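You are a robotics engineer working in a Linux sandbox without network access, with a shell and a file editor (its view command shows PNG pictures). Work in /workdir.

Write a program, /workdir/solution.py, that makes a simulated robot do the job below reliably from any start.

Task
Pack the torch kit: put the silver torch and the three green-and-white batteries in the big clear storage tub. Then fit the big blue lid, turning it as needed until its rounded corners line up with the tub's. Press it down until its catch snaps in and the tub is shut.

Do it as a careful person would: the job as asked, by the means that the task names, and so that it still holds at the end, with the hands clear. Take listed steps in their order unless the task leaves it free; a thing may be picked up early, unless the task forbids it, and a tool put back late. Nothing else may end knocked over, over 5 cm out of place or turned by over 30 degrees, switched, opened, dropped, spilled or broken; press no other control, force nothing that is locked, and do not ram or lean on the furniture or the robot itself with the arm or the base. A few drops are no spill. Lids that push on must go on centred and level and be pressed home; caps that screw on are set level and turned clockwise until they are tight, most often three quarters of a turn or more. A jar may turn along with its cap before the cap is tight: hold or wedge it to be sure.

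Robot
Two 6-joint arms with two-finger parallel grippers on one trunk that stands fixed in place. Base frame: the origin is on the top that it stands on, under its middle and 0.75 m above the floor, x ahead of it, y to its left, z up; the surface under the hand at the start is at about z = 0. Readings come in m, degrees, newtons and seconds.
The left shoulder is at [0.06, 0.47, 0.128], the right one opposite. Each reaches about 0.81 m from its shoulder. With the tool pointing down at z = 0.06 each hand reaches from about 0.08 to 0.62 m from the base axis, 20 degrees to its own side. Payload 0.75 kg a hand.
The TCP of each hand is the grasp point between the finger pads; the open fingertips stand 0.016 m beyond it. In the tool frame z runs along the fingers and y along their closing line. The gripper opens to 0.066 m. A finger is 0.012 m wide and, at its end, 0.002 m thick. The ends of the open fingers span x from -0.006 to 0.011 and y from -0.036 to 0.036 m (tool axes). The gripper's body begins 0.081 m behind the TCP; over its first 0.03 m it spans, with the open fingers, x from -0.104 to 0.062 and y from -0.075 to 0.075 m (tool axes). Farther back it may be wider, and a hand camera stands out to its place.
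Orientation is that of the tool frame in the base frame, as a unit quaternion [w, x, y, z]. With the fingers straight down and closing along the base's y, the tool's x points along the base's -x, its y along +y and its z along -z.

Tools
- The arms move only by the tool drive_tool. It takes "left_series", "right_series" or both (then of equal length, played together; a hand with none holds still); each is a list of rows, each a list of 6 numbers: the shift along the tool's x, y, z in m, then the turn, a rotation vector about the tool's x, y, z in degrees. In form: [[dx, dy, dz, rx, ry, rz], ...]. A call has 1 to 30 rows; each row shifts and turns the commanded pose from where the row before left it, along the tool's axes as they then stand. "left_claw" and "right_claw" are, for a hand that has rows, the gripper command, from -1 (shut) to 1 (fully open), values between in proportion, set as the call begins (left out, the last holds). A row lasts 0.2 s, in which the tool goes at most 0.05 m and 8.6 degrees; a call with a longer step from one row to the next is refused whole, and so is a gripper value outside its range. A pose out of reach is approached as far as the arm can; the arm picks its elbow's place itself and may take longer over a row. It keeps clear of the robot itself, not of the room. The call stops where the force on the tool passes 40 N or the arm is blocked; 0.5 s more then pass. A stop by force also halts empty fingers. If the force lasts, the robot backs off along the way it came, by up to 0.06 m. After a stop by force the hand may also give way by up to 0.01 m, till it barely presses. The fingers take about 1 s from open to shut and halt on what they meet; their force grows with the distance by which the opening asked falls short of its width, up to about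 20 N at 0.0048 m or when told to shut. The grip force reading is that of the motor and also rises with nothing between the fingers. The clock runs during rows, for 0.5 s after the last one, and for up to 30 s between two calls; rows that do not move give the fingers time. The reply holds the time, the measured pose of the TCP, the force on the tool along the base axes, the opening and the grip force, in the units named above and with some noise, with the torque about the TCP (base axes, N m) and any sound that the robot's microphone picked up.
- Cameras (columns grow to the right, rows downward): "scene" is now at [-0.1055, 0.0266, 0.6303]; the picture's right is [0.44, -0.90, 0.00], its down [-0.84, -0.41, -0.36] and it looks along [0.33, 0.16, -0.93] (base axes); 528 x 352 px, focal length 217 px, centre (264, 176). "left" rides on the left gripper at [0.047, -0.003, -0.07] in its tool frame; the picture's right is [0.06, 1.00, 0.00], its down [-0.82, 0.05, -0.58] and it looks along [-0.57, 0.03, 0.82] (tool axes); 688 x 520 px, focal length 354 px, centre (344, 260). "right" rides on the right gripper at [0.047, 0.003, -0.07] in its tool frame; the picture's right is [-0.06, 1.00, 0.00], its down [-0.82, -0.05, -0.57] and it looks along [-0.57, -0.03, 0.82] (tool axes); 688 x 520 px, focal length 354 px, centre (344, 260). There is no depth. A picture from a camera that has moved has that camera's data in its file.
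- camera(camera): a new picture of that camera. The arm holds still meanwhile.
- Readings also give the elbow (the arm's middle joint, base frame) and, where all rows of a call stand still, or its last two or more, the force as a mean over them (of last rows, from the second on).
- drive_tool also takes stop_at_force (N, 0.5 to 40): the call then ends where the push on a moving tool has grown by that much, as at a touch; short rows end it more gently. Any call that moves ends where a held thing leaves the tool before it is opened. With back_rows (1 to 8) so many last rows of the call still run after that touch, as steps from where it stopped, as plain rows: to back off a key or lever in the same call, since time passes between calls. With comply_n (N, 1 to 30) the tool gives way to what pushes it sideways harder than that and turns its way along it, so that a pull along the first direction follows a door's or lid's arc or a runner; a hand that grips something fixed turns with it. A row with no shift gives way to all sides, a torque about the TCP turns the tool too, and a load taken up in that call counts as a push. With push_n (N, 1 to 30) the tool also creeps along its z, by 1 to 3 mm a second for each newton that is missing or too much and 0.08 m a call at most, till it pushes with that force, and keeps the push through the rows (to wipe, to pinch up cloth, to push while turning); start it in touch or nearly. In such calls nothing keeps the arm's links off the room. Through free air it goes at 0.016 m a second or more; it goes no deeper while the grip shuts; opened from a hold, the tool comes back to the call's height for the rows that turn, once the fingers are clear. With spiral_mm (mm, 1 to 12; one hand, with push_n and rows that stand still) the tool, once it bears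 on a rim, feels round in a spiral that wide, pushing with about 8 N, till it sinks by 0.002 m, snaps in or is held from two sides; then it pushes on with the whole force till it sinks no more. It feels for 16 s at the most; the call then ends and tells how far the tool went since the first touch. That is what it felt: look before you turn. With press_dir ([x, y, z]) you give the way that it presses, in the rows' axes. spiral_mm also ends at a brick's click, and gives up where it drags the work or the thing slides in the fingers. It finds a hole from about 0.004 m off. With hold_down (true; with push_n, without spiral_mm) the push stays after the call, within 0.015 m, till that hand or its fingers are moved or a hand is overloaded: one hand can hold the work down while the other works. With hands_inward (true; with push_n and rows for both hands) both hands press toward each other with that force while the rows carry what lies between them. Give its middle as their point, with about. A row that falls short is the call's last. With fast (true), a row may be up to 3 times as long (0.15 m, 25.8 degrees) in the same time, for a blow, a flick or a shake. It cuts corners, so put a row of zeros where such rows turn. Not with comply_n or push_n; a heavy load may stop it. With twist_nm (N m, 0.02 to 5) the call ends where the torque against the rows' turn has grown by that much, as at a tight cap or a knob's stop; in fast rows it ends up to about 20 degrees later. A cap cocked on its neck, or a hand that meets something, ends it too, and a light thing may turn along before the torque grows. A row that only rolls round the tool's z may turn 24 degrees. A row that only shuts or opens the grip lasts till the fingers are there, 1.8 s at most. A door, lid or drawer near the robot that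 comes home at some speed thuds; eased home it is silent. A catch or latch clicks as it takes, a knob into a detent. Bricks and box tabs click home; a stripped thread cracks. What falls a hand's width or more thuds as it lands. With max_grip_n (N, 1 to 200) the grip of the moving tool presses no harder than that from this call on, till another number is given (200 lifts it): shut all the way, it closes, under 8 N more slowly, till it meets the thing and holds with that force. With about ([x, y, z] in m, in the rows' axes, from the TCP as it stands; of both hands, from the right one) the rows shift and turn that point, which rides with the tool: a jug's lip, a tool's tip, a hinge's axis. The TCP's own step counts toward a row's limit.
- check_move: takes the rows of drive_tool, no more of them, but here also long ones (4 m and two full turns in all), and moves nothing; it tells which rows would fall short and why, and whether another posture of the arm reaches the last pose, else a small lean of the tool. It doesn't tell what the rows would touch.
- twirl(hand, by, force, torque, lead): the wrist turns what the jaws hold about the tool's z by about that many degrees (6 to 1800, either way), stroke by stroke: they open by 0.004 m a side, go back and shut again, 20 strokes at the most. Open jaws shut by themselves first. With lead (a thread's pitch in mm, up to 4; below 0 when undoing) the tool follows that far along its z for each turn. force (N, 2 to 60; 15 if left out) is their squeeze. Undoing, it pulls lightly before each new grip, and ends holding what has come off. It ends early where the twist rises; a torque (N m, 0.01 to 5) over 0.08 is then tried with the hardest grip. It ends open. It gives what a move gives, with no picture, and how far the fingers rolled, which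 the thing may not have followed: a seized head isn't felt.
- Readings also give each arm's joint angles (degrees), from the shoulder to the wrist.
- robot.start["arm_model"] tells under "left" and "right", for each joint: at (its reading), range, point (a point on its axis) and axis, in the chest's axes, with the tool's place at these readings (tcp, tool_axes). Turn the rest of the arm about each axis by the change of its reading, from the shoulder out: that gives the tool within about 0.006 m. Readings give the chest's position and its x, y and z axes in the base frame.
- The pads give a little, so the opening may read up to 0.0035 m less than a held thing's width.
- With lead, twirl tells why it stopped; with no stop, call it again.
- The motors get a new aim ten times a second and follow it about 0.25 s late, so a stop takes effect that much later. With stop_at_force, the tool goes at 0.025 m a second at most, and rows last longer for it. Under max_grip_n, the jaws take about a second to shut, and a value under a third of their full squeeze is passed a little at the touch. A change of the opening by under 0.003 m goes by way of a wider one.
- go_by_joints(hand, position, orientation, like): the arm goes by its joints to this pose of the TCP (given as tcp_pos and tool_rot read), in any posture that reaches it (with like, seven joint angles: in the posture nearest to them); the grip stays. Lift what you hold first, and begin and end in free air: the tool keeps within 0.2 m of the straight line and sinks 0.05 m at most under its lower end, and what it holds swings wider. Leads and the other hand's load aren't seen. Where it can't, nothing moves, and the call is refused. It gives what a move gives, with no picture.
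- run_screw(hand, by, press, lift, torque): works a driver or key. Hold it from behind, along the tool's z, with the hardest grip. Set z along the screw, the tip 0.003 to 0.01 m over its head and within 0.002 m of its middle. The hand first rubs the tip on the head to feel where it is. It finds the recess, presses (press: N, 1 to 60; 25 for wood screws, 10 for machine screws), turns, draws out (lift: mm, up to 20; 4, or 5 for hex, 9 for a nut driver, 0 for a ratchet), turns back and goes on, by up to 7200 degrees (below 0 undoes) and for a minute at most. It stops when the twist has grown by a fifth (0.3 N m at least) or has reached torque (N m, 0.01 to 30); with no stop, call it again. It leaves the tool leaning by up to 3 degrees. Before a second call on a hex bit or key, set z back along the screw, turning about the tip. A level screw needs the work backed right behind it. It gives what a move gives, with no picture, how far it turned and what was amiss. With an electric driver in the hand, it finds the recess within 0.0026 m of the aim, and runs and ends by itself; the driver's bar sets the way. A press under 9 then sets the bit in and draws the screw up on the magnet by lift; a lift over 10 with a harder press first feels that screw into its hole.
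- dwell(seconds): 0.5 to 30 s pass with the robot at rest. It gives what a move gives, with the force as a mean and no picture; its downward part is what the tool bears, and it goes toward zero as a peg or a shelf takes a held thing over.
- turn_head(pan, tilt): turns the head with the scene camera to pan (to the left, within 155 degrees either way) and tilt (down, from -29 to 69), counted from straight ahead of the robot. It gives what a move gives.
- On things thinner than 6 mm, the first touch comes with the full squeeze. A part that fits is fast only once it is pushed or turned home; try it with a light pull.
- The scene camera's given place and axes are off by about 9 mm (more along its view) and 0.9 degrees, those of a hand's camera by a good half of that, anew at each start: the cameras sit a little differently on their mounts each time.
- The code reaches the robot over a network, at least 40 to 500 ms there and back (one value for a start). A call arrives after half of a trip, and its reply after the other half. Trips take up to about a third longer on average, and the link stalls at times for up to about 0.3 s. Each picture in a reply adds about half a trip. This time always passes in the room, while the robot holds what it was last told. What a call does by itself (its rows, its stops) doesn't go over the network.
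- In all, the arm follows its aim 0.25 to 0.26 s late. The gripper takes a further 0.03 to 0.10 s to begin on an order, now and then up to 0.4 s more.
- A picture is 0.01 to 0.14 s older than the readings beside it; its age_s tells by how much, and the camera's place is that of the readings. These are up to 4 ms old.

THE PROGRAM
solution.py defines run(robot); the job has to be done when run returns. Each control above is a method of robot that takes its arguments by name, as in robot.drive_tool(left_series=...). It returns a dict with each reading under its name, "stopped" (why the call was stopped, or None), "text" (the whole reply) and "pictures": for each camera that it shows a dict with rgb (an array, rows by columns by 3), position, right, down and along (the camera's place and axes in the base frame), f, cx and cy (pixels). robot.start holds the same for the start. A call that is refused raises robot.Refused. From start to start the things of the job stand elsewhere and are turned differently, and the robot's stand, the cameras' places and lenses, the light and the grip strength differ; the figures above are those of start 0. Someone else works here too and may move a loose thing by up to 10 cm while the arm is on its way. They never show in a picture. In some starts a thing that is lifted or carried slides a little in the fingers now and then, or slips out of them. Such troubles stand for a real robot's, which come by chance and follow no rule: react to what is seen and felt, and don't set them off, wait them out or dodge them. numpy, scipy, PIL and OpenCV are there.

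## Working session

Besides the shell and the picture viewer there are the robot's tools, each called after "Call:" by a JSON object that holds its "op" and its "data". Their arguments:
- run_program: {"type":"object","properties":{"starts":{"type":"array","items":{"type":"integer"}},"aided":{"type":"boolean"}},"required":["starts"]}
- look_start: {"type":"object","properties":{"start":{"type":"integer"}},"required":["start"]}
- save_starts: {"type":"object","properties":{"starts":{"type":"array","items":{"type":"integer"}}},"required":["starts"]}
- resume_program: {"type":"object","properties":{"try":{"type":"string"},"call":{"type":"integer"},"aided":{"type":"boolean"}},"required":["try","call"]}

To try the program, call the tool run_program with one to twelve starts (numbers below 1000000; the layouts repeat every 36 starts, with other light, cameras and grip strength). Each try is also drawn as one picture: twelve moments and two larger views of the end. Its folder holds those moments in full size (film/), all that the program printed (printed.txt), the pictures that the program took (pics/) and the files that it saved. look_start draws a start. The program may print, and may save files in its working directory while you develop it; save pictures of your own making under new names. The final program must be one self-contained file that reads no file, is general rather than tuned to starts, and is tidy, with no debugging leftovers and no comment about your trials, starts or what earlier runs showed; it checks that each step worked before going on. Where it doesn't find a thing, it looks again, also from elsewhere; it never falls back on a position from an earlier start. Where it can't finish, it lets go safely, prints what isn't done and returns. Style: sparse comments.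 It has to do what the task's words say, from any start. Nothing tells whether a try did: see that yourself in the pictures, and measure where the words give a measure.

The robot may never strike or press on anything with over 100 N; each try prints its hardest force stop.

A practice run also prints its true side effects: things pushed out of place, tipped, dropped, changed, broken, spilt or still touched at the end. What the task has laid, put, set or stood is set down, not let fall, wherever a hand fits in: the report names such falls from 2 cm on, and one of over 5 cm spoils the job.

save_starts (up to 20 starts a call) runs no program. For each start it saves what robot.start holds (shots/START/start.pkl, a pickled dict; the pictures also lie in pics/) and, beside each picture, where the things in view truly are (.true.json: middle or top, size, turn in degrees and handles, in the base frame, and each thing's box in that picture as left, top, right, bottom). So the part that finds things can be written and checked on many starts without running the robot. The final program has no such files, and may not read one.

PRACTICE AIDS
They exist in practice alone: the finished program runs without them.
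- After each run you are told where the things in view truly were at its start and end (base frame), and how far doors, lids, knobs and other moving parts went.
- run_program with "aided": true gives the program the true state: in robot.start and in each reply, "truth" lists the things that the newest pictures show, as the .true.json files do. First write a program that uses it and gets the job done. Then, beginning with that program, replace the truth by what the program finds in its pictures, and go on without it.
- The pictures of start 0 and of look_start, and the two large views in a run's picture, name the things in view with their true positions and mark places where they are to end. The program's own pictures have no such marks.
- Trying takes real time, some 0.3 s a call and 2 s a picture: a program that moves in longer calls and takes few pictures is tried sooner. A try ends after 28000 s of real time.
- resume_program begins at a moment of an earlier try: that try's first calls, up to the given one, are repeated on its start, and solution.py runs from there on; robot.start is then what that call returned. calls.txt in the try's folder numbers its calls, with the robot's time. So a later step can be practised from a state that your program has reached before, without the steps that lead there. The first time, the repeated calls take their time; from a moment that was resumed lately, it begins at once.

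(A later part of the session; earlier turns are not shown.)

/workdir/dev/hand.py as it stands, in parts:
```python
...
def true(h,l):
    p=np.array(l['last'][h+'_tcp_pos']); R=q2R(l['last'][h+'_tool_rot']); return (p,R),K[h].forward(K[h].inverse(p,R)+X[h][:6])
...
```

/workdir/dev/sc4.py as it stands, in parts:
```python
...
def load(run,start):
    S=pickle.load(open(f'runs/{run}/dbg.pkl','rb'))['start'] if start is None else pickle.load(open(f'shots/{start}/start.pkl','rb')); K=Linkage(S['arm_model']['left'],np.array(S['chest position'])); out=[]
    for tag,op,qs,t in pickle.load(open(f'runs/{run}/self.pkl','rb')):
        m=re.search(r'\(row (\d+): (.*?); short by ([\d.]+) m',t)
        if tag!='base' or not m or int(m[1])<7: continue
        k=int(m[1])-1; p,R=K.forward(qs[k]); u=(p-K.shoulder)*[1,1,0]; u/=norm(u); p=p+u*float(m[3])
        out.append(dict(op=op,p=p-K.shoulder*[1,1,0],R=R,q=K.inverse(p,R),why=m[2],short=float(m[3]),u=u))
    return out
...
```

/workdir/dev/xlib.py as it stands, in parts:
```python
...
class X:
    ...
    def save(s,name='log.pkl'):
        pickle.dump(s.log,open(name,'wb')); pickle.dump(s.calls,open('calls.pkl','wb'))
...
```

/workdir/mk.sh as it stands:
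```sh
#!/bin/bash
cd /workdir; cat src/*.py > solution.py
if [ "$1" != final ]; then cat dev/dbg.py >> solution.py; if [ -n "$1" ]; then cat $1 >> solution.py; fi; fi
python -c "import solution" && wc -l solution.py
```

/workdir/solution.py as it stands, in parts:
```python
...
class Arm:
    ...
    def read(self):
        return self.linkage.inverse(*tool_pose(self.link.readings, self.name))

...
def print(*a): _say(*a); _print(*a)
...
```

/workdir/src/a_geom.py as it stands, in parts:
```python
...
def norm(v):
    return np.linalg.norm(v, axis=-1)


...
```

View /workdir/runs/043_start41/film.png

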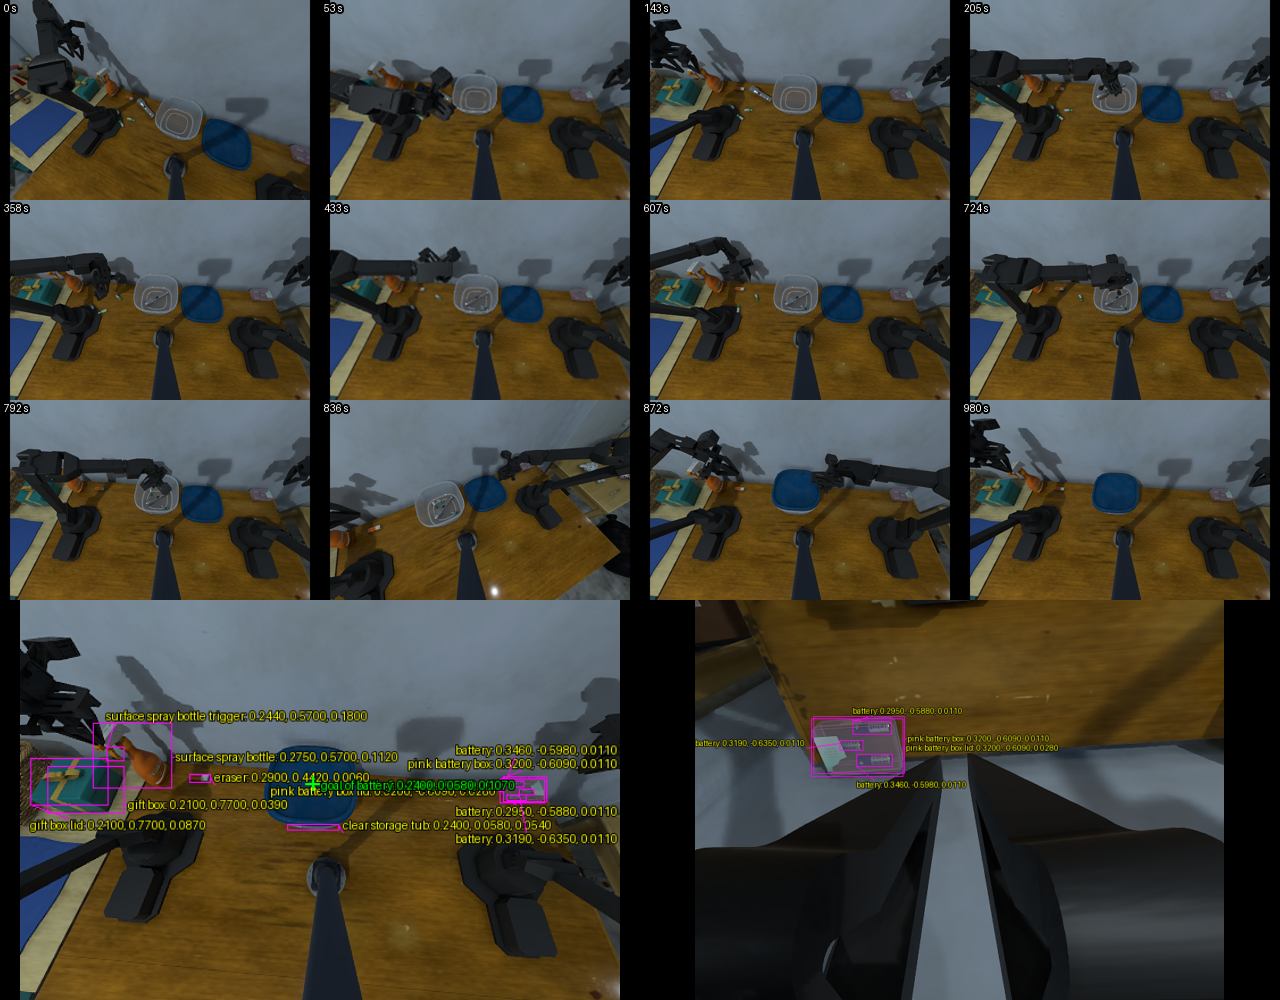

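```bash
cd /workdir; for s in 41 72 38 39 42 43 44 45; do echo "== $s"; grep -E "stock" runs/043_start$s/log.txt | tail -1 | sed 's/yaw [-0-9.]* //g; s/  */ /g' | cut -c1-330; grep -E "misfit|heard" runs/043_start$s/log.txt | tail -4 | cut -c1-200; done; tail -5 runs/043_start41/calls.txt | cut -c1-300; head -3 runs/043_start41/calls.txt | cut -c1-300; ls -la --time-style=full-iso runs/043_start41 runs/043_start45; nproc; free -g
```

```text
== 41
[ 805 #373] stock hidden 0 ['torch at [241. 47. 18.] err [-4. -0.1 -4. ] sc 0.81', 'battery at [185. 5. 7.] err [ 0.9 3.5 -4. ] sc 0.78', 'battery at [285. 98. 7.] err [-0.8 1.3 -4. ] sc 0.72', 'battery at [294. 58. 7.] err [-1.5 0.5 -4. ] sc 0.81']
[ 920 #465]  misfit 0.113 [0.3 1.2] seen [ -0.5  -0.7 114. ] tw [ 0.1 -0.  -0.2] sc 78/276 TRUE [ -2.  -5. 114.] yaw 0 tilt 0
[ 935 #478]  misfit 0.1 [7.7 8.8] seen [ -6.   -3.8 107.4] tw [ 0.5 -0.4  1.2] sc 88/169 TRUE [ -3.  -3. 108.] yaw 1 tilt 0
[ 962 #488] ['heard: snap']
[ 969 #493]  misfit 0.1 [5.2 3.6] seen [-1.1  4.5 97.8] tw [-0.6 -0.4  1.1] sc 90/169 TRUE [  0.   0. 100.] yaw 1 tilt 0
== 72
[ 675 #263] stock hidden 0 ['torch at [249. 39. 18.] err [ 0. -2. -4.] sc 0.80', 'battery at [288. 69. 7.] err [-0.2 -2.1 -4. ] sc 0.61', 'battery at [265. 104. 7.] err [ 3.5 1.1 -4. ] sc 0.84', 'battery at [187. -5. 7.] err [ 0.8 1. -4. ] sc 0.55']
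[ 779 #304]  misfit 0.113 [0.7 2.9] seen [ -1.6  -0.  115. ] tw [0.3 0.3 0.1] sc 94/276 TRUE [  0.   1. 115.] yaw 0 tilt 0
[ 794 #315]  misfit 0.1 [1.9 1.3] seen [ 1.1  1.  99.7] tw [ 0.1 -0.5  0.8] sc 97/165 TRUE [  0.   0. 100.] yaw 1 tilt 0
[ 818 #321] ['heard: snap']
[ 835 #329]  misfit 0.1 [4.  1.1] seen [ 2.7 -2.2 99.5] tw [0.1 0.2 1. ] sc 91/165 TRUE [  0.   1. 100.] yaw 1 tilt 0
== 38
[ 503 #208] stock hidden 0 ['torch at [295. 72. 18.] err [19.2 -9.8 -4. ] sc 0.77', 'battery at [277. 13. 7.] err [ 5.1 4.5 -4. ] sc 0.73', 'battery at [241. 28. 7.] err [ 9.5 5.1 -4. ] sc 0.78', 'battery at [294. 101. 7.] err [-9.2 -6.5 -4. ] sc 0.43']
[ 631 #297]  misfit 0.113 [0.3 0.8] seen [ -0.2   0.1 113.3] tw [0.3 0.  0.2] sc 86/268 TRUE [ -1.   0. 113.] yaw 1 tilt 0
[ 644 #308]  misfit 0.1 [2.8 0.6] seen [  2.4  -0.8 100.1] tw [ 0.2 -0.1 -0.6] sc 93/150 TRUE [  0.   1. 100.] yaw 0 tilt 0
[ 671 #314] ['heard: snap']
[ 685 #321]  misfit 0.1 [6.2 2. ] seen [  3.6  -4.8 100.7] tw [-0.4  0.5 -0.5] sc 82/150 TRUE [  0.   0. 100.] yaw 0 tilt 0
== 39
[ 620 #232] stock hidden 0 ['torch at [ 294. -128. 18.] err [20.6 6.3 -4. ] sc 0.77', 'battery at [ 326. -184. 7.] err [ 3.4 -2.8 -4. ] sc 0.79', 'battery at [ 348. -175. 7.] err [ 6.1 -0.6 -4. ] sc 0.61', 'battery at [263. -93. 7.] err [ 4.3 -2.3 -4. ] sc 0.65']
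[ 781 #355]  misfit 0.113 [0.7 1.4] seen [ -0.3  -0.3 113.9] tw [ 0.2 -0.1  0.2] sc 74/272 TRUE [  0.   2. 113.] yaw 0 tilt 0
[ 793 #363]  misfit 0.1 [3.8 2.4] seen [ 1.   2.8 98.9] tw [ 0.6 -0.1  1.5] sc 83/88 TRUE [  0.   0. 100.] yaw 1 tilt 0
[ 808 #368] ['heard: snap']
[ 821 #376]  misfit 0.1 [7.3 1.8] seen [  3.1   5.9 100.5] tw [-0.4  0.5  1.3] sc 89/88 TRUE [  0.   0. 100.] yaw 1 tilt 0
== 42
[ 575 #231] stock hidden 0 ['torch at [281. -92. 18.] err [-1.6 -0.2 -4. ] sc 0.83', 'battery at [ 338. -145. 7.] err [ 7.2 -6.2 -4. ] sc 0.75', 'battery at [276. -22. 7.] err [-1.7 -0. -4. ] sc 0.77', 'battery at [248. -67. 7.] err [ 1.3 -1. -4. ] sc 0.66']
[ 642 #270]  misfit 0.113 [0.6 0.7] seen [ -0.1  -0.9 113.2] tw [-0.2  0.2 -0. ] sc 86/286 TRUE [  1.  -1. 113.] yaw 0 tilt 0
[ 655 #281]  misfit 0.1 [5.3 1.3] seen [  2.4   3.5 100.6] tw [0.3 0.  2.2] sc 98/123 TRUE [  0.   0. 100.] yaw 1 tilt 0
[ 669 #286] ['heard: snap']
[ 680 #293]  misfit 0.1 [7.2 1.1] seen [ 4.6  3.8 99.9] tw [-0.   0.5  2.4] sc 94/123 TRUE [  0.   0. 100.] yaw 1 tilt 0
== 43
[ 530 #212] stock hidden 0 ['battery at [339. 177. 7.] err [ 9.6 -2.7 -4. ] sc 0.83', 'battery at [347. 157. 7.] err [ 7.5 -0.1 -4. ] sc 0.64', 'battery at [238. 103. 7.] err [-7.7 19.9 -4. ] sc 0.41', 'torch at [312. 128. 18.] err [13.3 -1.2 -4. ] sc 0.37']
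[ 607 #259]  misfit 0.113 [0.9 3.1] seen [  1.4   0.2 115.2] tw [ 0.3  0.3 -0.1] sc 68/215 TRUE [  0.   1. 115.] yaw 0 tilt 1
[ 621 #270]  misfit 0.1 [2.4 1.3] seen [ 1.8  1.3 99.9] tw [0.2 0.5 0.2] sc 84/80 TRUE [  0.   1. 100.] yaw 0 tilt 0
[ 653 #280] ['heard: snap']
[ 662 #284]  misfit 0.1 [9.4 3.1] seen [ 6.9 -5.9 98.5] tw [0.3 0.7 0.7] sc 89/80 TRUE [ 0.  0. 99.] yaw 0 tilt 0
== 44
[ 448 #199] stock hidden 0 ['torch at [210. 32. 18.] err [ 3.7 -9.5 -4. ] sc 0.76', 'battery at [174. -19. 7.] err [-0.9 -3.8 -4. ] sc 0.83', 'battery at [256. 61. 7.] err [-4.2 5.6 -4. ] sc 0.82', 'battery at [229. 81. 7.] err [-1.9 -1.9 -4. ] sc 0.79']
[ 541 #257]  misfit 0.113 [1.2 2.4] seen [ -1.3   0.3 114.3] tw [ 0.2 -0.5  0.2] sc 78/263 TRUE [ -1.   1. 114.] yaw 0 tilt 0
[ 552 #268]  misfit 0.1 [0.8 3.1] seen [-0.6  0.2 98. ] tw [ 0.4 -0.4 -0.4] sc 89/170 TRUE [  0.   0. 100.] yaw 0 tilt 0
[ 577 #275] ['heard: snap']
[ 602 #284]  misfit 0.1 [3.5 3.2] seen [ 3.  -1.4 98.7] tw [-0.1  0.9 -0.4] sc 99/170 TRUE [  0.   0. 100.] yaw 0 tilt 0
== 45
[ 420 #197] stock hidden 0 ['torch at [200. 1. 18.] err [ 8.9 -4.8 -4. ] sc 0.83', 'battery at [240. 61. 7.] err [12.5 2.2 -4. ] sc 0.74', 'battery at [273. 12. 7.] err [ 0.2 8.3 -4. ] sc 0.74', 'battery at [163. -43. 7.] err [ 1.7 -2.9 -4. ] sc 0.80']
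[ 492 #249]  misfit 0.113 [1.3 1.5] seen [ -1.5   0.2 113.8] tw [ 0.3 -0.2  0. ] sc 72/273 TRUE [ -1.   2. 114.] yaw 0 tilt 0
[ 500 #257]  misfit 0.1 [7.1 3.4] seen [-3.   6.3 98.2] tw [ 0.5 -0.5  0.1] sc 80/206 TRUE [  0.   0. 100.] yaw -1 tilt 0
[ 515 #262] ['heard: snap']
[ 527 #270]  misfit 0.1 [10.5  1.3] seen [ -0.6  10.4 100.2] tw [ 0.5 -0.1  0.1] sc 79/206 TRUE [  0.   0. 100.] yaw -1 tilt 0
491 967.0 s drive_tool
492 969.8 s drive_tool
493 969.8 s camera
494 971.6 s dwell
495 979.7 s drive_tool
1 3.7 s drive_tool
2 6.9 s drive_tool
3 8.1 s turn_head
runs/043_start41:
total 39336
drwxr-xr-x   2 agent agent     4096 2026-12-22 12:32:00.034189487 +0000 .
drwxr-xr-x 119 agent agent     4096 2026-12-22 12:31:58.926189446 +0000 ..
-rw-r--r--   1 agent agent    10814 1970-01-01 00:00:00.000000000 +0000 calls.txt
-rw-r--r--   1 agent agent 38767671 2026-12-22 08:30:17.668990306 +0000 ckpt.pkl
-rw-r--r--   1 agent agent  1362478 1970-01-01 00:00:00.000000000 +0000 film.png
-rw-r--r--   1 agent agent     9322 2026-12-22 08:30:17.464990299 +0000 log.txt
-rw-r--r--   1 agent agent       17 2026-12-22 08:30:17.456990299 +0000 printed.txt
-rw-r--r--   1 agent agent   106594 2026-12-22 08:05:34.208991500 +0000 solution.py

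runs/043_start45:
total 26724
drwxr-xr-x   2 agent agent     4096 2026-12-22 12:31:58.950189447 +0000 .
drwxr-xr-x 119 agent agent     4096 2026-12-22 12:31:58.926189446 +0000 ..
-rw-r--r--   1 agent agent     5801 1970-01-01 00:00:00.000000000 +0000 calls.txt
-rw-r--r--   1 agent agent 25850230 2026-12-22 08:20:39.680970386 +0000 ckpt.pkl
-rw-r--r--   1 agent agent  1370089 1970-01-01 00:00:00.000000000 +0000 film.png
-rw-r--r--   1 agent agent     5046 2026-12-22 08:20:39.569127769 +0000 log.txt
-rw-r--r--   1 agent agent       17 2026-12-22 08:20:39.564970382 +0000 printed.txt
-rw-r--r--   1 agent agent   106594 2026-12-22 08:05:33.730650470 +0000 solution.py
2
               total        used        free      shared  buff/cache   available
Mem:               3           0           1           0           1           3
Swap:              0           0           0
```

```bash
cd /workdir; ./mk.sh final; grep -n -i -E "truth|open\(|pickle|dbg|trial" solution.py; python - <<'E'
import ast,re,collections
s=open('solution.py').read(); t=ast.parse(s)
names=collections.Counter(re.findall(r'[A-Za-z_]\w*',s))
defs=[]
for n in ast.walk(t):
    if isinstance(n,(ast.FunctionDef,ast.ClassDef)): defs.append(n.name)
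    if isinstance(n,ast.ImportFrom): defs+= [a.asname or a.name for a in n.names]
    if isinstance(n,ast.Import): defs+= [a.asname or a.name for a in n.names]
for n in t.body:
    if isinstance(n,ast.Assign): defs+=[x.id for tt in n.targets for x in ast.walk(tt) if isinstance(x,ast.Name)]
print('unused:',[d for d in defs if names[d]<2])
E
```

```text
2042 solution.py
unused: ['__post_init__', 'LID_TOP']
```

Call:
{"op": "run_program", "data": {"starts": [119,120,121,122,123,124,125,126,127,128]}}

```text
start 119: the program ran to its end; ended at 621 s after 330 calls; force stops 0; side effects: none; picture: runs/044_start119/film.png
truly, at the start (base frame, m): torch middle [0.19, 0.288, 0.022], turned -15.0 degrees; clear storage tub middle [0.223, 0.107, 0.054], turned 180.0 degrees; battery middle [0.14, 0.388, 0.007], turned 37.0 degrees; battery middle [0.341, 0.261, 0.007], turned -6.0 degrees; battery middle [0.264, 0.434, 0.007], turned -53.0 degrees; blue tub lid middle [0.29, -0.232, 0.007], turned -90.0 degrees; eraser middle [0.34, 0.438, 0.006], turned -90.0 degrees; surface spray bottle trigger middle [0.294, 0.57, 0.18], turned to -0.0 degrees (shut 0.0, open 20.0)
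truly, at the end (base frame, m): torch middle [0.211, 0.106, 0.026], turned -47.0 degrees; clear storage tub middle [0.222, 0.107, 0.054], turned -180.0 degrees; surface spray bottle trigger middle [0.294, 0.57, 0.18], turned to -0.0 degrees (shut 0.0, open 20.0); surface spray bottle middle [0.325, 0.57, 0.112], turned 0.0 degrees; eraser middle [0.34, 0.438, 0.006], turned -90.0 degrees; battery middle [0.344, -0.588, 0.011], turned -90.0 degrees; pink battery box lid middle [0.37, -0.61, 0.028], turned to -0.0 degrees (shut 0.0, open 110.0); pink battery box middle [0.37, -0.61, 0.011], turned -90.0 degrees; battery middle [0.396, -0.598, 0.011], turned -89.0 degrees; battery middle [0.369, -0.635, 0.011], turned -93.0 degrees; gift box lid middle [0.26, 0.77, 0.087], turned -84.0 degrees; blue tub lid middle [0.222, 0.107, 0.106], turned -89.0 degrees; gift box middle [0.26, 0.77, 0.039], turned -84.0 degrees
truly, parts that move: surface spray bottle trigger turns from 0 (shut) to 20 (open) degrees: -0 at the start, -0 to -0 on the way, -0 at the end; pink battery box lid turns from 0 (shut) to 110 (open) degrees: -0 at the start, -0 to -0 on the way, -0 at the end
The tub is shut.

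start 120: the program ran to its end; ended at 515 s after 291 calls; force stops 0; side effects: none; picture: runs/044_start120/film.png
truly, at the start (base frame, m): torch middle [0.143, 0.242, 0.022], turned -12.0 degrees; clear storage tub middle [0.229, 0.05, 0.054], turned 3.0 degrees; battery middle [0.069, 0.345, 0.007], turned -12.0 degrees; battery middle [0.139, 0.343, 0.007], turned -99.0 degrees; battery middle [0.232, 0.36, 0.007], turned 6.0 degrees; surface spray bottle trigger middle [0.24, 0.511, 0.18], turned to -0.0 degrees (shut 0.0, open 20.0); pink battery box lid middle [0.32, -0.659, 0.028], turned to -0.0 degrees (shut 0.0, open 110.0); battery middle [0.295, -0.638, 0.011], turned -90.0 degrees; battery middle [0.319, -0.685, 0.011], turned -93.0 degrees; surface spray bottle middle [0.27, 0.516, 0.112], turned 9.0 degrees; pink battery box middle [0.32, -0.659, 0.011], turned -90.0 degrees; battery middle [0.346, -0.648, 0.011], turned -89.0 degrees; eraser middle [0.29, 0.449, 0.006], turned -90.0 degrees
truly, at the end (base frame, m): clear storage tub middle [0.223, 0.044, 0.054], turned 3.0 degrees; surface spray bottle trigger middle [0.24, 0.511, 0.18], turned to -0.0 degrees (shut 0.0, open 20.0); surface spray bottle middle [0.27, 0.516, 0.112], turned 9.0 degrees; eraser middle [0.29, 0.449, 0.006], turned -90.0 degrees; gift box lid middle [0.21, 0.72, 0.087], turned -84.0 degrees; battery middle [0.295, -0.638, 0.011], turned -90.0 degrees; pink battery box lid middle [0.32, -0.659, 0.028], turned to -0.0 degrees (shut 0.0, open 110.0); pink battery box middle [0.32, -0.659, 0.011], turned -90.0 degrees; battery middle [0.346, -0.648, 0.011], turned -89.0 degrees; gift box middle [0.21, 0.72, 0.039], turned -84.0 degrees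; battery middle [0.319, -0.685, 0.011], turned -93.0 degrees
truly, parts that move: surface spray bottle trigger turns from 0 (shut) to 20 (open) degrees: -0 at the start, -0 to -0 on the way, -0 at the end; pink battery box lid turns from 0 (shut) to 110 (open) degrees: -0 at the start, -0 to -0 on the way, -0 at the end
The tub is shut.

start 121: the program ran to its end; ended at 625 s after 329 calls; force stops 0; side effects: none; picture: runs/044_start121/film.png
truly, at the start (base frame, m): torch middle [0.173, 0.197, 0.022], turned 13.0 degrees; clear storage tub middle [0.185, 0.02, 0.054], turned -90.0 degrees; battery middle [0.041, 0.272, 0.007], turned 18.0 degrees; battery middle [0.153, 0.427, 0.007], turned 67.0 degrees; battery middle [0.282, 0.308, 0.007], turned -100.0 degrees; surface spray bottle trigger middle [0.294, 0.57, 0.18], turned to -0.0 degrees (shut 0.0, open 20.0); surface spray bottle middle [0.325, 0.57, 0.112], turned 0.0 degrees; blue tub lid middle [0.185, -0.27, 0.007], turned -90.0 degrees; eraser middle [0.235, 0.4, 0.006], turned -90.0 degrees; gift box lid middle [0.26, 0.77, 0.087], turned -84.0 degrees; gift box middle [0.26, 0.77, 0.039], turned -84.0 degrees
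truly, at the end (base frame, m): torch middle [0.171, 0.04, 0.026], turned 34.0 degrees; clear storage tub middle [0.182, 0.026, 0.054], turned -90.0 degrees; battery middle [0.134, 0.068, 0.011], turned -28.0 degrees; surface spray bottle trigger middle [0.294, 0.57, 0.18], turned to -0.0 degrees (shut 0.0, open 20.0); surface spray bottle middle [0.325, 0.57, 0.112], turned 0.0 degrees; eraser middle [0.235, 0.4, 0.006], turned -90.0 degrees; battery middle [0.344, -0.588, 0.011], turned -90.0 degrees; pink battery box lid middle [0.37, -0.61, 0.028], turned to -0.0 degrees (shut 0.0, open 110.0); pink battery box middle [0.37, -0.61, 0.011], turned -90.0 degrees; gift box lid middle [0.26, 0.77, 0.087], turned -84.0 degrees; battery middle [0.396, -0.598, 0.011], turned -89.0 degrees; battery middle [0.369, -0.635, 0.011], turned -93.0 degrees; gift box middle [0.26, 0.77, 0.039], turned -84.0 degrees
truly, parts that move: surface spray bottle trigger turns from 0 (shut) to 20 (open) degrees: -0 at the start, -0 to -0 on the way, -0 at the end; pink battery box lid turns from 0 (shut) to 110 (open) degrees: -0 at the start, -0 to -0 on the way, -0 at the end
The tub is shut.

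start 122: the program ran to its end; ended at 615 s after 279 calls; force stops 0; side effects: none; picture: runs/044_start122/film.png
truly, at the start (base frame, m): torch middle [0.255, 0.118, 0.022], turned 6.0 degrees; clear storage tub middle [0.29, -0.057, 0.054], turned -90.0 degrees; battery middle [0.122, 0.157, 0.007], turned -40.0 degrees; battery middle [0.182, 0.262, 0.007], turned 118.0 degrees; battery middle [0.216, 0.337, 0.007], turned 59.0 degrees; eraser middle [0.34, 0.323, 0.006], turned -90.0 degrees; blue tub lid middle [0.29, -0.347, 0.007], turned -90.0 degrees
truly, at the end (base frame, m): clear storage tub middle [0.292, -0.052, 0.054], turned -91.0 degrees; battery middle [0.345, -0.125, 0.011], turned 32.0 degrees; battery middle [0.323, -0.117, 0.019], turned -21.0 degrees; surface spray bottle middle [0.325, 0.62, 0.112], turned 0.0 degrees; battery middle [0.344, -0.538, 0.011], turned -90.0 degrees; pink battery box lid middle [0.37, -0.56, 0.028], turned to -0.0 degrees (shut 0.0, open 110.0); pink battery box middle [0.37, -0.56, 0.011], turned -90.0 degrees; battery middle [0.369, -0.585, 0.011], turned -93.0 degrees; battery middle [0.396, -0.548, 0.011], turned -89.0 degrees; eraser middle [0.34, 0.323, 0.006], turned -90.0 degrees
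truly, parts that move: pink battery box lid turns from 0 (shut) to 110 (open) degrees: -0 at the start, -0 to -0 on the way, -0 at the end; surface spray bottle trigger turns from 0 (shut) to 20 (open) degrees: -0 at the start, -0 to -0 on the way, -0 at the end; catch slides from 0 (shut) to 2 (open) mm: -0 at the start, -0 to -0 on the way, -0 at the end
The tub is shut.

start 123: the program ran to its end; ended at 542 s after 271 calls; force stops 0; side effects: none; picture: runs/044_start123/film.png
truly, at the start (base frame, m): torch middle [0.305, 0.153, 0.022], turned 170.0 degrees; clear storage tub middle [0.256, -0.03, 0.054], turned -90.0 degrees; battery middle [0.18, 0.214, 0.007], turned -66.0 degrees; battery middle [0.35, 0.277, 0.007], turned 110.0 degrees; battery middle [0.127, 0.258, 0.007], turned -127.0 degrees; eraser middle [0.306, 0.35, 0.006], turned -90.0 degrees; surface spray bottle middle [0.325, 0.52, 0.112], turned 0.0 degrees; blue tub lid middle [0.256, -0.32, 0.007], turned -90.0 degrees
truly, at the end (base frame, m): torch middle [0.266, -0.028, 0.026], turned -144.0 degrees; clear storage tub middle [0.254, -0.018, 0.054], turned -89.0 degrees; battery middle [0.251, 0.038, 0.011], turned -78.0 degrees; battery middle [0.209, 0.012, 0.011], turned -82.0 degrees; surface spray bottle trigger middle [0.294, 0.52, 0.18], turned to -0.0 degrees (shut 0.0, open 20.0); surface spray bottle middle [0.325, 0.52, 0.112], turned 0.0 degrees; eraser middle [0.306, 0.35, 0.006], turned -90.0 degrees; gift box lid middle [0.26, 0.72, 0.087], turned -84.0 degrees; battery middle [0.345, -0.638, 0.011], turned -90.0 degrees; pink battery box lid middle [0.37, -0.659, 0.028], turned to -0.0 degrees (shut 0.0, open 110.0); gift box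 middle [0.26, 0.72, 0.039], turned -84.0 degrees; pink battery box middle [0.37, -0.659, 0.011], turned -90.0 degrees; battery middle [0.396, -0.648, 0.011], turned -89.0 degrees; battery middle [0.369, -0.685, 0.011], turned -93.0 degrees
truly, parts that move: surface spray bottle trigger turns from 0 (shut) to 20 (open) degrees: -0 at the start, -0 to -0 on the way, -0 at the end; pink battery box lid turns from 0 (shut) to 110 (open) degrees: -0 at the start, -0 to -0 on the way, -0 at the end
The tub is shut.

start 124: the program ran to its end; ended at 613 s after 331 calls; force stops 0; side effects: none; picture: runs/044_start124/film.png
truly, at the start (base frame, m): torch middle [0.28, 0.137, 0.022], turned -90.0 degrees; clear storage tub middle [0.29, -0.063, 0.054], turned -90.0 degrees; battery middle [0.162, 0.295, 0.007], turned 122.0 degrees; battery middle [0.379, 0.18, 0.007], turned -62.0 degrees; battery middle [0.281, 0.347, 0.007], turned 114.0 degrees; eraser middle [0.34, 0.317, 0.006], turned -90.0 degrees; surface spray bottle trigger middle [0.294, 0.52, 0.18], turned to -0.0 degrees (shut 0.0, open 20.0); surface spray bottle middle [0.325, 0.52, 0.112], turned 0.0 degrees; blue tub lid middle [0.29, -0.353, 0.007], turned -90.0 degrees
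truly, at the end (base frame, m): torch middle [0.311, -0.073, 0.026], turned -127.0 degrees; clear storage tub middle [0.289, -0.064, 0.054], turned -88.0 degrees; battery middle [0.337, -0.125, 0.011], turned -26.0 degrees; battery middle [0.223, -0.051, 0.011], turned -105.0 degrees; battery middle [0.26, -0.041, 0.011], turned -81.0 degrees; surface spray bottle trigger middle [0.294, 0.52, 0.18], turned to -0.0 degrees (shut 0.0, open 20.0); surface spray bottle middle [0.325, 0.52, 0.112], turned 0.0 degrees; gift box lid middle [0.26, 0.72, 0.087], turned -84.0 degrees; eraser middle [0.34, 0.317, 0.006], turned -90.0 degrees; battery middle [0.344, -0.638, 0.011], turned -90.0 degrees; gift box middle [0.26, 0.72, 0.039], turned -84.0 degrees; pink battery box lid middle [0.37, -0.66, 0.028], turned to -0.0 degrees (shut 0.0, open 110.0); pink battery box middle [0.37, -0.66, 0.011], turned -90.0 degrees; battery middle [0.396, -0.648, 0.011], turned -89.0 degrees; battery middle [0.369, -0.685, 0.011], turned -93.0 degrees
truly, parts that move: surface spray bottle trigger turns from 0 (shut) to 20 (open) degrees: -0 at the start, -0 to -0 on the way, -0 at the end; pink battery box lid turns from 0 (shut) to 110 (open) degrees: -0 at the start, -0 to -0 on the way, -0 at the end
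The tub is shut.

start 125: the program ran to its end; ended at 491 s after 269 calls; force stops 0; side effects: none; picture: runs/044_start125/film.png
truly, at the start (base frame, m): torch middle [0.307, 0.222, 0.022], turned -7.0 degrees; clear storage tub middle [0.208, 0.03, 0.054], turned 81.0 degrees; battery middle [0.186, 0.279, 0.007], turned 40.0 degrees; battery middle [0.366, 0.315, 0.007], turned -91.0 degrees; battery middle [0.239, 0.478, 0.007], turned 97.0 degrees; surface spray bottle trigger middle [0.294, 0.52, 0.18], turned to -0.0 degrees (shut 0.0, open 20.0); surface spray bottle middle [0.325, 0.52, 0.112], turned 0.0 degrees; eraser middle [0.34, 0.406, 0.006], turned -90.0 degrees; battery middle [0.345, -0.638, 0.011], turned -90.0 degrees; pink battery box lid middle [0.37, -0.659, 0.028], turned to -0.0 degrees (shut 0.0, open 110.0); battery middle [0.396, -0.648, 0.011], turned -89.0 degrees; pink battery box middle [0.37, -0.659, 0.011], turned -90.0 degrees; blue tub lid middle [0.29, -0.264, 0.007], turned -90.0 degrees; battery middle [0.369, -0.685, 0.011], turned -93.0 degrees; gift box lid middle [0.26, 0.72, 0.087], turned -84.0 degrees; gift box middle [0.26, 0.72, 0.039], turned -84.0 degrees
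truly, at the end (base frame, m): clear storage tub middle [0.208, 0.022, 0.054], turned 82.0 degrees; battery middle [0.166, 0.04, 0.011], turned -19.0 degrees; surface spray bottle trigger middle [0.294, 0.52, 0.18], turned to -0.0 degrees (shut 0.0, open 20.0); surface spray bottle middle [0.325, 0.52, 0.112], turned 0.0 degrees; eraser middle [0.34, 0.406, 0.006], turned -90.0 degrees; gift box lid middle [0.26, 0.72, 0.087], turned -84.0 degrees; battery middle [0.345, -0.638, 0.011], turned -90.0 degrees; pink battery box lid middle [0.37, -0.659, 0.028], turned to -0.0 degrees (shut 0.0, open 110.0); gift box middle [0.26, 0.72, 0.039], turned -84.0 degrees; pink battery box middle [0.37, -0.659, 0.011], turned -90.0 degrees; battery middle [0.396, -0.648, 0.011], turned -89.0 degrees; battery middle [0.369, -0.685, 0.011], turned -93.0 degrees
truly, parts that move: surface spray bottle trigger turns from 0 (shut) to 20 (open) degrees: -0 at the start, -0 to -0 on the way, -0 at the end; pink battery box lid turns from 0 (shut) to 110 (open) degrees: -0 at the start, -0 to -0 on the way, -0 at the end
The tub is shut.

start 126: the program ran to its end; ended at 518 s after 283 calls; force stops 0; side effects: none; picture: runs/044_start126/film.png
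truly, at the start (base frame, m): torch middle [0.249, 0.258, 0.022], turned 2.0 degrees; clear storage tub middle [0.29, 0.099, 0.054], turned -90.0 degrees; battery middle [0.127, 0.279, 0.007], turned 59.0 degrees; battery middle [0.221, 0.326, 0.007], turned 126.0 degrees; battery middle [0.16, 0.411, 0.007], turned 169.0 degrees; blue tub lid middle [0.29, -0.191, 0.007], turned -90.0 degrees; surface spray bottle trigger middle [0.294, 0.57, 0.18], turned to -0.0 degrees (shut 0.0, open 20.0); eraser middle [0.34, 0.479, 0.006], turned -90.0 degrees; surface spray bottle middle [0.325, 0.57, 0.112], turned 0.0 degrees
truly, at the end (base frame, m): torch middle [0.291, 0.076, 0.026], turned 51.0 degrees; clear storage tub middle [0.292, 0.095, 0.054], turned -91.0 degrees; battery middle [0.237, 0.111, 0.011], turned 148.0 degrees; surface spray bottle trigger middle [0.294, 0.57, 0.18], turned to -0.0 degrees (shut 0.0, open 20.0); surface spray bottle middle [0.325, 0.57, 0.112], turned 0.0 degrees; eraser middle [0.34, 0.479, 0.006], turned -90.0 degrees; battery middle [0.344, -0.588, 0.011], turned -90.0 degrees; pink battery box lid middle [0.37, -0.61, 0.028], turned to -0.0 degrees (shut 0.0, open 110.0); gift box lid middle [0.26, 0.77, 0.087], turned -84.0 degrees; pink battery box middle [0.37, -0.61, 0.011], turned -90.0 degrees; battery middle [0.396, -0.598, 0.011], turned -89.0 degrees; battery middle [0.369, -0.635, 0.011], turned -93.0 degrees; gift box middle [0.26, 0.77, 0.039], turned -84.0 degrees; blue tub lid middle [0.292, 0.095, 0.106], turned -90.0 degrees
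truly, parts that move: surface spray bottle trigger turns from 0 (shut) to 20 (open) degrees: -0 at the start, -0 to -0 on the way, -0 at the end; pink battery box lid turns from 0 (shut) to 110 (open) degrees: -0 at the start, -0 to -0 on the way, -0 at the end
The tub is shut.

start 127: the program ran to its end; ended at 550 s after 275 calls; force stops 0; side effects: none; picture: runs/044_start127/film.png
truly, at the start (base frame, m): torch middle [0.206, 0.094, 0.022], turned -173.0 degrees; clear storage tub middle [0.229, -0.083, 0.054], turned -178.0 degrees; battery middle [0.296, 0.255, 0.007], turned -82.0 degrees; battery middle [0.374, 0.204, 0.007], turned -56.0 degrees; battery middle [0.133, 0.203, 0.007], turned 23.0 degrees; eraser middle [0.34, 0.299, 0.006], turned -90.0 degrees; blue tub lid middle [0.29, -0.371, 0.007], turned -90.0 degrees; surface spray bottle trigger middle [0.294, 0.57, 0.18], turned to -0.0 degrees (shut 0.0, open 20.0); surface spray bottle middle [0.325, 0.57, 0.112], turned 0.0 degrees
truly, at the end (base frame, m): clear storage tub middle [0.234, -0.081, 0.054], turned -179.0 degrees; battery middle [0.209, -0.056, 0.011], turned -108.0 degrees; battery middle [0.277, -0.154, 0.011], turned 19.0 degrees; surface spray bottle trigger middle [0.294, 0.57, 0.18], turned to -0.0 degrees (shut 0.0, open 20.0); surface spray bottle middle [0.325, 0.57, 0.112], turned 0.0 degrees; battery middle [0.344, -0.588, 0.011], turned -90.0 degrees; pink battery box lid middle [0.37, -0.61, 0.028], turned to -0.0 degrees (shut 0.0, open 110.0); pink battery box middle [0.37, -0.61, 0.011], turned -90.0 degrees; eraser middle [0.34, 0.299, 0.006], turned -90.0 degrees; gift box lid middle [0.26, 0.77, 0.087], turned -84.0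 degrees; battery middle [0.396, -0.598, 0.011], turned -89.0 degrees; battery middle [0.369, -0.635, 0.011], turned -93.0 degrees; gift box middle [0.26, 0.77, 0.039], turned -84.0 degrees; blue tub lid middle [0.234, -0.081, 0.107], turned -88.0 degrees
truly, parts that move: surface spray bottle trigger turns from 0 (shut) to 20 (open) degrees: -0 at the start, -0 to -0 on the way, -0 at the end; pink battery box lid turns from 0 (shut) to 110 (open) degrees: -0 at the start, -0 to -0 on the way, -0 at the end; catch slides from 0 (shut) to 2 (open) mm: -0 at the start, -0 to -0 on the way, -0 at the end
The tub is shut.

start 128: the program ran to its end; ended at 568 s after 272 calls; force stops 0; side effects: none; picture: runs/044_start128/film.png
truly, at the start (base frame, m): torch middle [0.336, 0.163, 0.022], turned -160.0 degrees; clear storage tub middle [0.244, -0.058, 0.054], turned -99.0 degrees; battery middle [0.133, 0.161, 0.007], turned -117.0 degrees; battery middle [0.274, 0.333, 0.007], turned -113.0 degrees; battery middle [0.267, 0.39, 0.007], turned -176.0 degrees; eraser middle [0.34, 0.293, 0.006], turned -90.0 degrees; pink battery box lid middle [0.37, -0.609, 0.028], turned to -0.0 degrees (shut 0.0, open 110.0); blue tub lid middle [0.29, -0.377, 0.007], turned -90.0 degrees; battery middle [0.345, -0.588, 0.011], turned -90.0 degrees; battery middle [0.396, -0.598, 0.011], turned -89.0 degrees; pink battery box middle [0.37, -0.609, 0.011], turned -90.0 degrees; battery middle [0.369, -0.635, 0.011], turned -93.0 degrees; surface spray bottle trigger middle [0.294, 0.57, 0.18], turned to -0.0 degrees (shut 0.0, open 20.0); surface spray bottle middle [0.325, 0.57, 0.112], turned 0.0 degrees
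truly, at the end (base frame, m): torch middle [0.248, -0.067, 0.025], turned 35.0 degrees; clear storage tub middle [0.251, -0.063, 0.054], turned -98.0 degrees; battery middle [0.304, -0.122, 0.011], turned 155.0 degrees; battery middle [0.234, -0.021, 0.011], turned -82.0 degrees; surface spray bottle trigger middle [0.294, 0.57, 0.18], turned to -0.0 degrees (shut 0.0, open 20.0); surface spray bottle middle [0.325, 0.57, 0.112], turned 0.0 degrees; battery middle [0.345, -0.588, 0.011], turned -90.0 degrees; pink battery box lid middle [0.37, -0.609, 0.028], turned to -0.0 degrees (shut 0.0, open 110.0); gift box lid middle [0.26, 0.77, 0.087], turned -84.0 degrees; pink battery box middle [0.37, -0.609, 0.011], turned -90.0 degrees; eraser middle [0.34, 0.293, 0.006], turned -90.0 degrees; battery middle [0.396, -0.598, 0.011], turned -89.0 degrees; battery middle [0.369, -0.635, 0.011], turned -93.0 degrees; gift box middle [0.26, 0.77, 0.039], turned -84.0 degrees
truly, parts that move: pink battery box lid turns from 0 (shut) to 110 (open) degrees: -0 at the start, -0 to -0 on the way, -0 at the end; surface spray bottle trigger turns from 0 (shut) to 20 (open) degrees: -0 at the start, -0 to -0 on the way, -0 at the end; catch slides from 0 (shut) to 2 (open) mm: -0 at the start, -0 to -0 on the way, -0 at the end
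The tub is shut.
```

```bash
cd /workdir; ls runs/044_start120/pics | tr '\n' ' ' | cut -c1-2500; echo; ls runs/044_start120/film; cat runs/044_start120/pics/$(ls runs/044_start120/pics | grep json | head -1); cat runs/044_start*/printed.txt
```

```text
000_left.json 000_left.png 000_right.json 000_right.png 000_scene.json 000_scene.png 005_scene.json 005_scene.png 007_scene.json 007_scene.png 009_scene.json 009_scene.png 011_scene.json 011_scene.png 014_left.json 014_left.png 015_scene.json 015_scene.png 018_left.json 018_left.png 019_scene.json 019_scene.png 022_left.json 022_left.png 024_left.json 024_left.png 027_left.json 027_left.png 030_left.json 030_left.png 032_left.json 032_left.png 037_right.json 037_right.png 038_scene.json 038_scene.png 041_right.json 041_right.png 042_scene.json 042_scene.png 045_right.json 045_right.png 047_right.json 047_right.png 050_right.json 050_right.png 052_right.json 052_right.png 055_right.json 055_right.png 059_scene.json 059_scene.png 061_scene.json 061_scene.png 063_scene.json 063_scene.png 064_scene.json 064_scene.png 066_scene.json 066_scene.png 067_scene.json 067_scene.png 071_left.json 071_left.png 076_scene.json 076_scene.png 078_scene.json 078_scene.png 079_left.json 079_left.png 092_left.json 092_left.png 098_left.json 098_left.png 099_scene.json 099_scene.png 101_scene.json 101_scene.png 103_scene.json 103_scene.png 115_left.json 115_left.png 120_scene.json 120_scene.png 122_scene.json 122_scene.png 123_left.json 123_left.png 138_left.json 138_left.png 139_scene.json 139_scene.png 141_scene.json 141_scene.png 151_left.json 151_left.png 154_left.json 154_left.png 169_left.json 169_left.png 170_scene.json 170_scene.png 172_left.json 172_left.png 173_scene.json 173_scene.png 175_scene.json 175_scene.png 186_left.json 186_left.png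 195_scene.json 195_scene.png 197_scene.json 197_scene.png 198_left.json 198_left.png 213_left.json 213_left.png 214_scene.json 214_scene.png 216_scene.json 216_scene.png 224_left.json 224_left.png 227_scene.json 227_scene.png 230_left.json 230_left.png 231_scene.json 231_scene.png 234_right.json 234_right.png 236_scene.json 236_scene.png 251_right.json 251_right.png 252_scene.json 252_scene.png 255_left.json 255_left.png 257_scene.json 257_scene.png 262_left.json 262_left.png 263_scene.json 263_scene.png 267_left.json 267_left.png 268_scene.json 268_scene.png 272_left.json 272_left.png 280_left.json 280_left.png 285_left.json 285_left.png 290_left.json 290_left.png 296_left.json 296_left.png 304_left.json 304_left.png 307_left.json 307_left.png 321_left.json 321_left.png 

00_0s.png
01_28s.png
02_82s.png
03_115s.png
04_160s.png
05_212s.png
06_293s.png
07_332s.png
08_362s.png
09_397s.png
10_437s.png
11_515s.png
{"position": [0.188, 0.2604, 0.3678], "right": [-0.0576, 0.9984, 0.0043], "down": [0.8193, 0.0448, 0.5715], "along": [0.5704, 0.0365, -0.8206], "f": 354.4, "cx": 344.0, "cy": 260.0, "age_s": 0.115}The tub is shut.
The tub is shut.
The tub is shut.
The tub is shut.
The tub is shut.
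The tub is shut.
The tub is shut.
The tub is shut.
The tub is shut.
The tub is shut.
```

```bash
cd /workdir; cat > dev/sheet.py <<'E'
import sys,glob,json,numpy as np
from PIL import Image,ImageDraw
def tub(s):
    for f in glob.glob('shots/%d/pics/*.true.json'%(s%36)):
        d=json.load(open(f))
        for t in (d if isinstance(d,list) else d.get('things',d)):
            if t['name']=='clear storage tub': return np.array(t['centre'])
def crop(f,P,half,W):
    c=json.load(open(f)); v=P-c['position']; z=v@c['along']; u=c['cx']+c['f']*(v@c['right'])/z; w=c['cy']+c['f']*(v@c['down'])/z; h=c['f']*half/z
    return Image.open(f[:-4]+'png').convert('RGB').crop((int(u-h),int(w-h),int(u+h),int(w+h))).resize((W,W),Image.LANCZOS)
runs=sorted([r for a in sys.argv[1:] for r in glob.glob('runs/%s*'%a)],key=lambda r:int(r.split('start')[1])); W=290; cols=3
S=Image.new('RGB',(2*W*cols,W*-(-len(runs)//cols)))
for k,r in enumerate(runs):
    s=int(r.split('start')[1]); P=tub(s); fs=sorted([f for f in glob.glob(r+'/pics/*.json') if 'scene' not in f and 'true' not in f],key=lambda f:int(f.split('/')[-1].split('_')[0]))
    best=None
    for f in fs:
        c=json.load(open(f)); v=np.array(c['position'])-P*[1,1,0]; d=np.linalg.norm(v)
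        if v[2]/d>np.cos(np.radians(36)) and .26<d<.42 and -v@c['along']/d>.8:
            a=np.asarray(crop(f,P*[1,1,0],.05,40),float)
            if ((a[...,2]-a[...,0])/(a.sum(-1)+20)>.25).mean()<.2: best=f
    x,y=2*W*(k%cols),W*(k//cols)
    S.paste(crop(best,P*[1,1,.3],.15,W),(x,y)); S.paste(crop(fs[-1],P,.19,W),(x+W,y))
    ImageDraw.Draw(S).text((x+3,y+3),'%d %s'%(s,best.split('/')[-1][:-5]),fill='yellow')
S.point(lambda v:int(255*(v/255)**.75)).save('/tmp/sheet.png')
E
python dev/sheet.py 044
```

```text
Traceback (most recent call last):
  File "/workdir/dev/sheet.py", line 17, in <module>
    c=json.load(open(f)); v=np.array(c['position'])-P*[1,1,0]; d=np.linalg.norm(v)
                                                    ~^~~~~~~~
TypeError: can't multiply sequence by non-int of type 'NoneType'
```

View /tmp/sheet.png

```text
The path /tmp/sheet.png does not exist. Please provide a valid path.
```

```bash
cd /workdir; ls shots/11 shots/11/pics shots/5/pics; cat dev/lay.py; python dev/lay.py | head -3 | cut -c1-100
```

```text
shots/11:
pics
start.pkl

shots/11/pics:
000_left.json
000_left.png
000_left.true.json
000_right.json
000_right.png
000_right.true.json
000_scene.json
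000_scene.png
000_scene.true.json

shots/5/pics:
000_left.json
000_left.png
000_left.true.json
000_right.json
000_right.png
000_right.true.json
000_scene.json
000_scene.png
000_scene.true.json
import json,numpy as np,glob
def things(s):
    T=[]
    for f in glob.glob(f'shots/{s}/pics/*.true.json'):
        for t in json.load(open(f))['things']:
            if 'centre' in t and not any(u['name']==t['name'] and u['centre']==t['centre'] for u in T): T.append(t)
    return T
STARTS=list(range(12))+[48]+list(range(13,36))
if __name__=='__main__':
  for s in STARTS:
    T=things(s)
    g=lambda n:''.join('%3d,%4d,%4d|'%(t['centre'][0]*1e3,t['centre'][1]*1e3,t.get('yaw',999)) for t in T if n in t['name'] and (n!='battery' or t['name']==n) and (n!='lid' or 'tub' in t['name']))
    print('%2d'%(s%36),g('storage'),'L',g('lid'),'T',g('torch'),'B',g('battery'),'E',g('eraser')[:8],'S',g('spray')[:8])
 0 247,  41, -93| L 173,-270, -90| T 141, 281,  89| B  58, 320,-109|225, 232, 167|156, 462, 139| E 2
 1 191,  70, -90| L 191,-220, -90| T 231, 256, -16| B  47, 389,   8|309, 468, -41|184, 393,  54| E 2
 2 290,  69, -90| L 290,-221, -90| T 250, 295,-103| B 167, 317,-136|370, 333,-126|196, 455,-127|345,
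```

```bash
cd /workdir; sed -i "s/%(s%36))/%({12:48}.get(s%36,s%36)))/" dev/sheet.py; python dev/sheet.py 044
```

```text
(no output)
```

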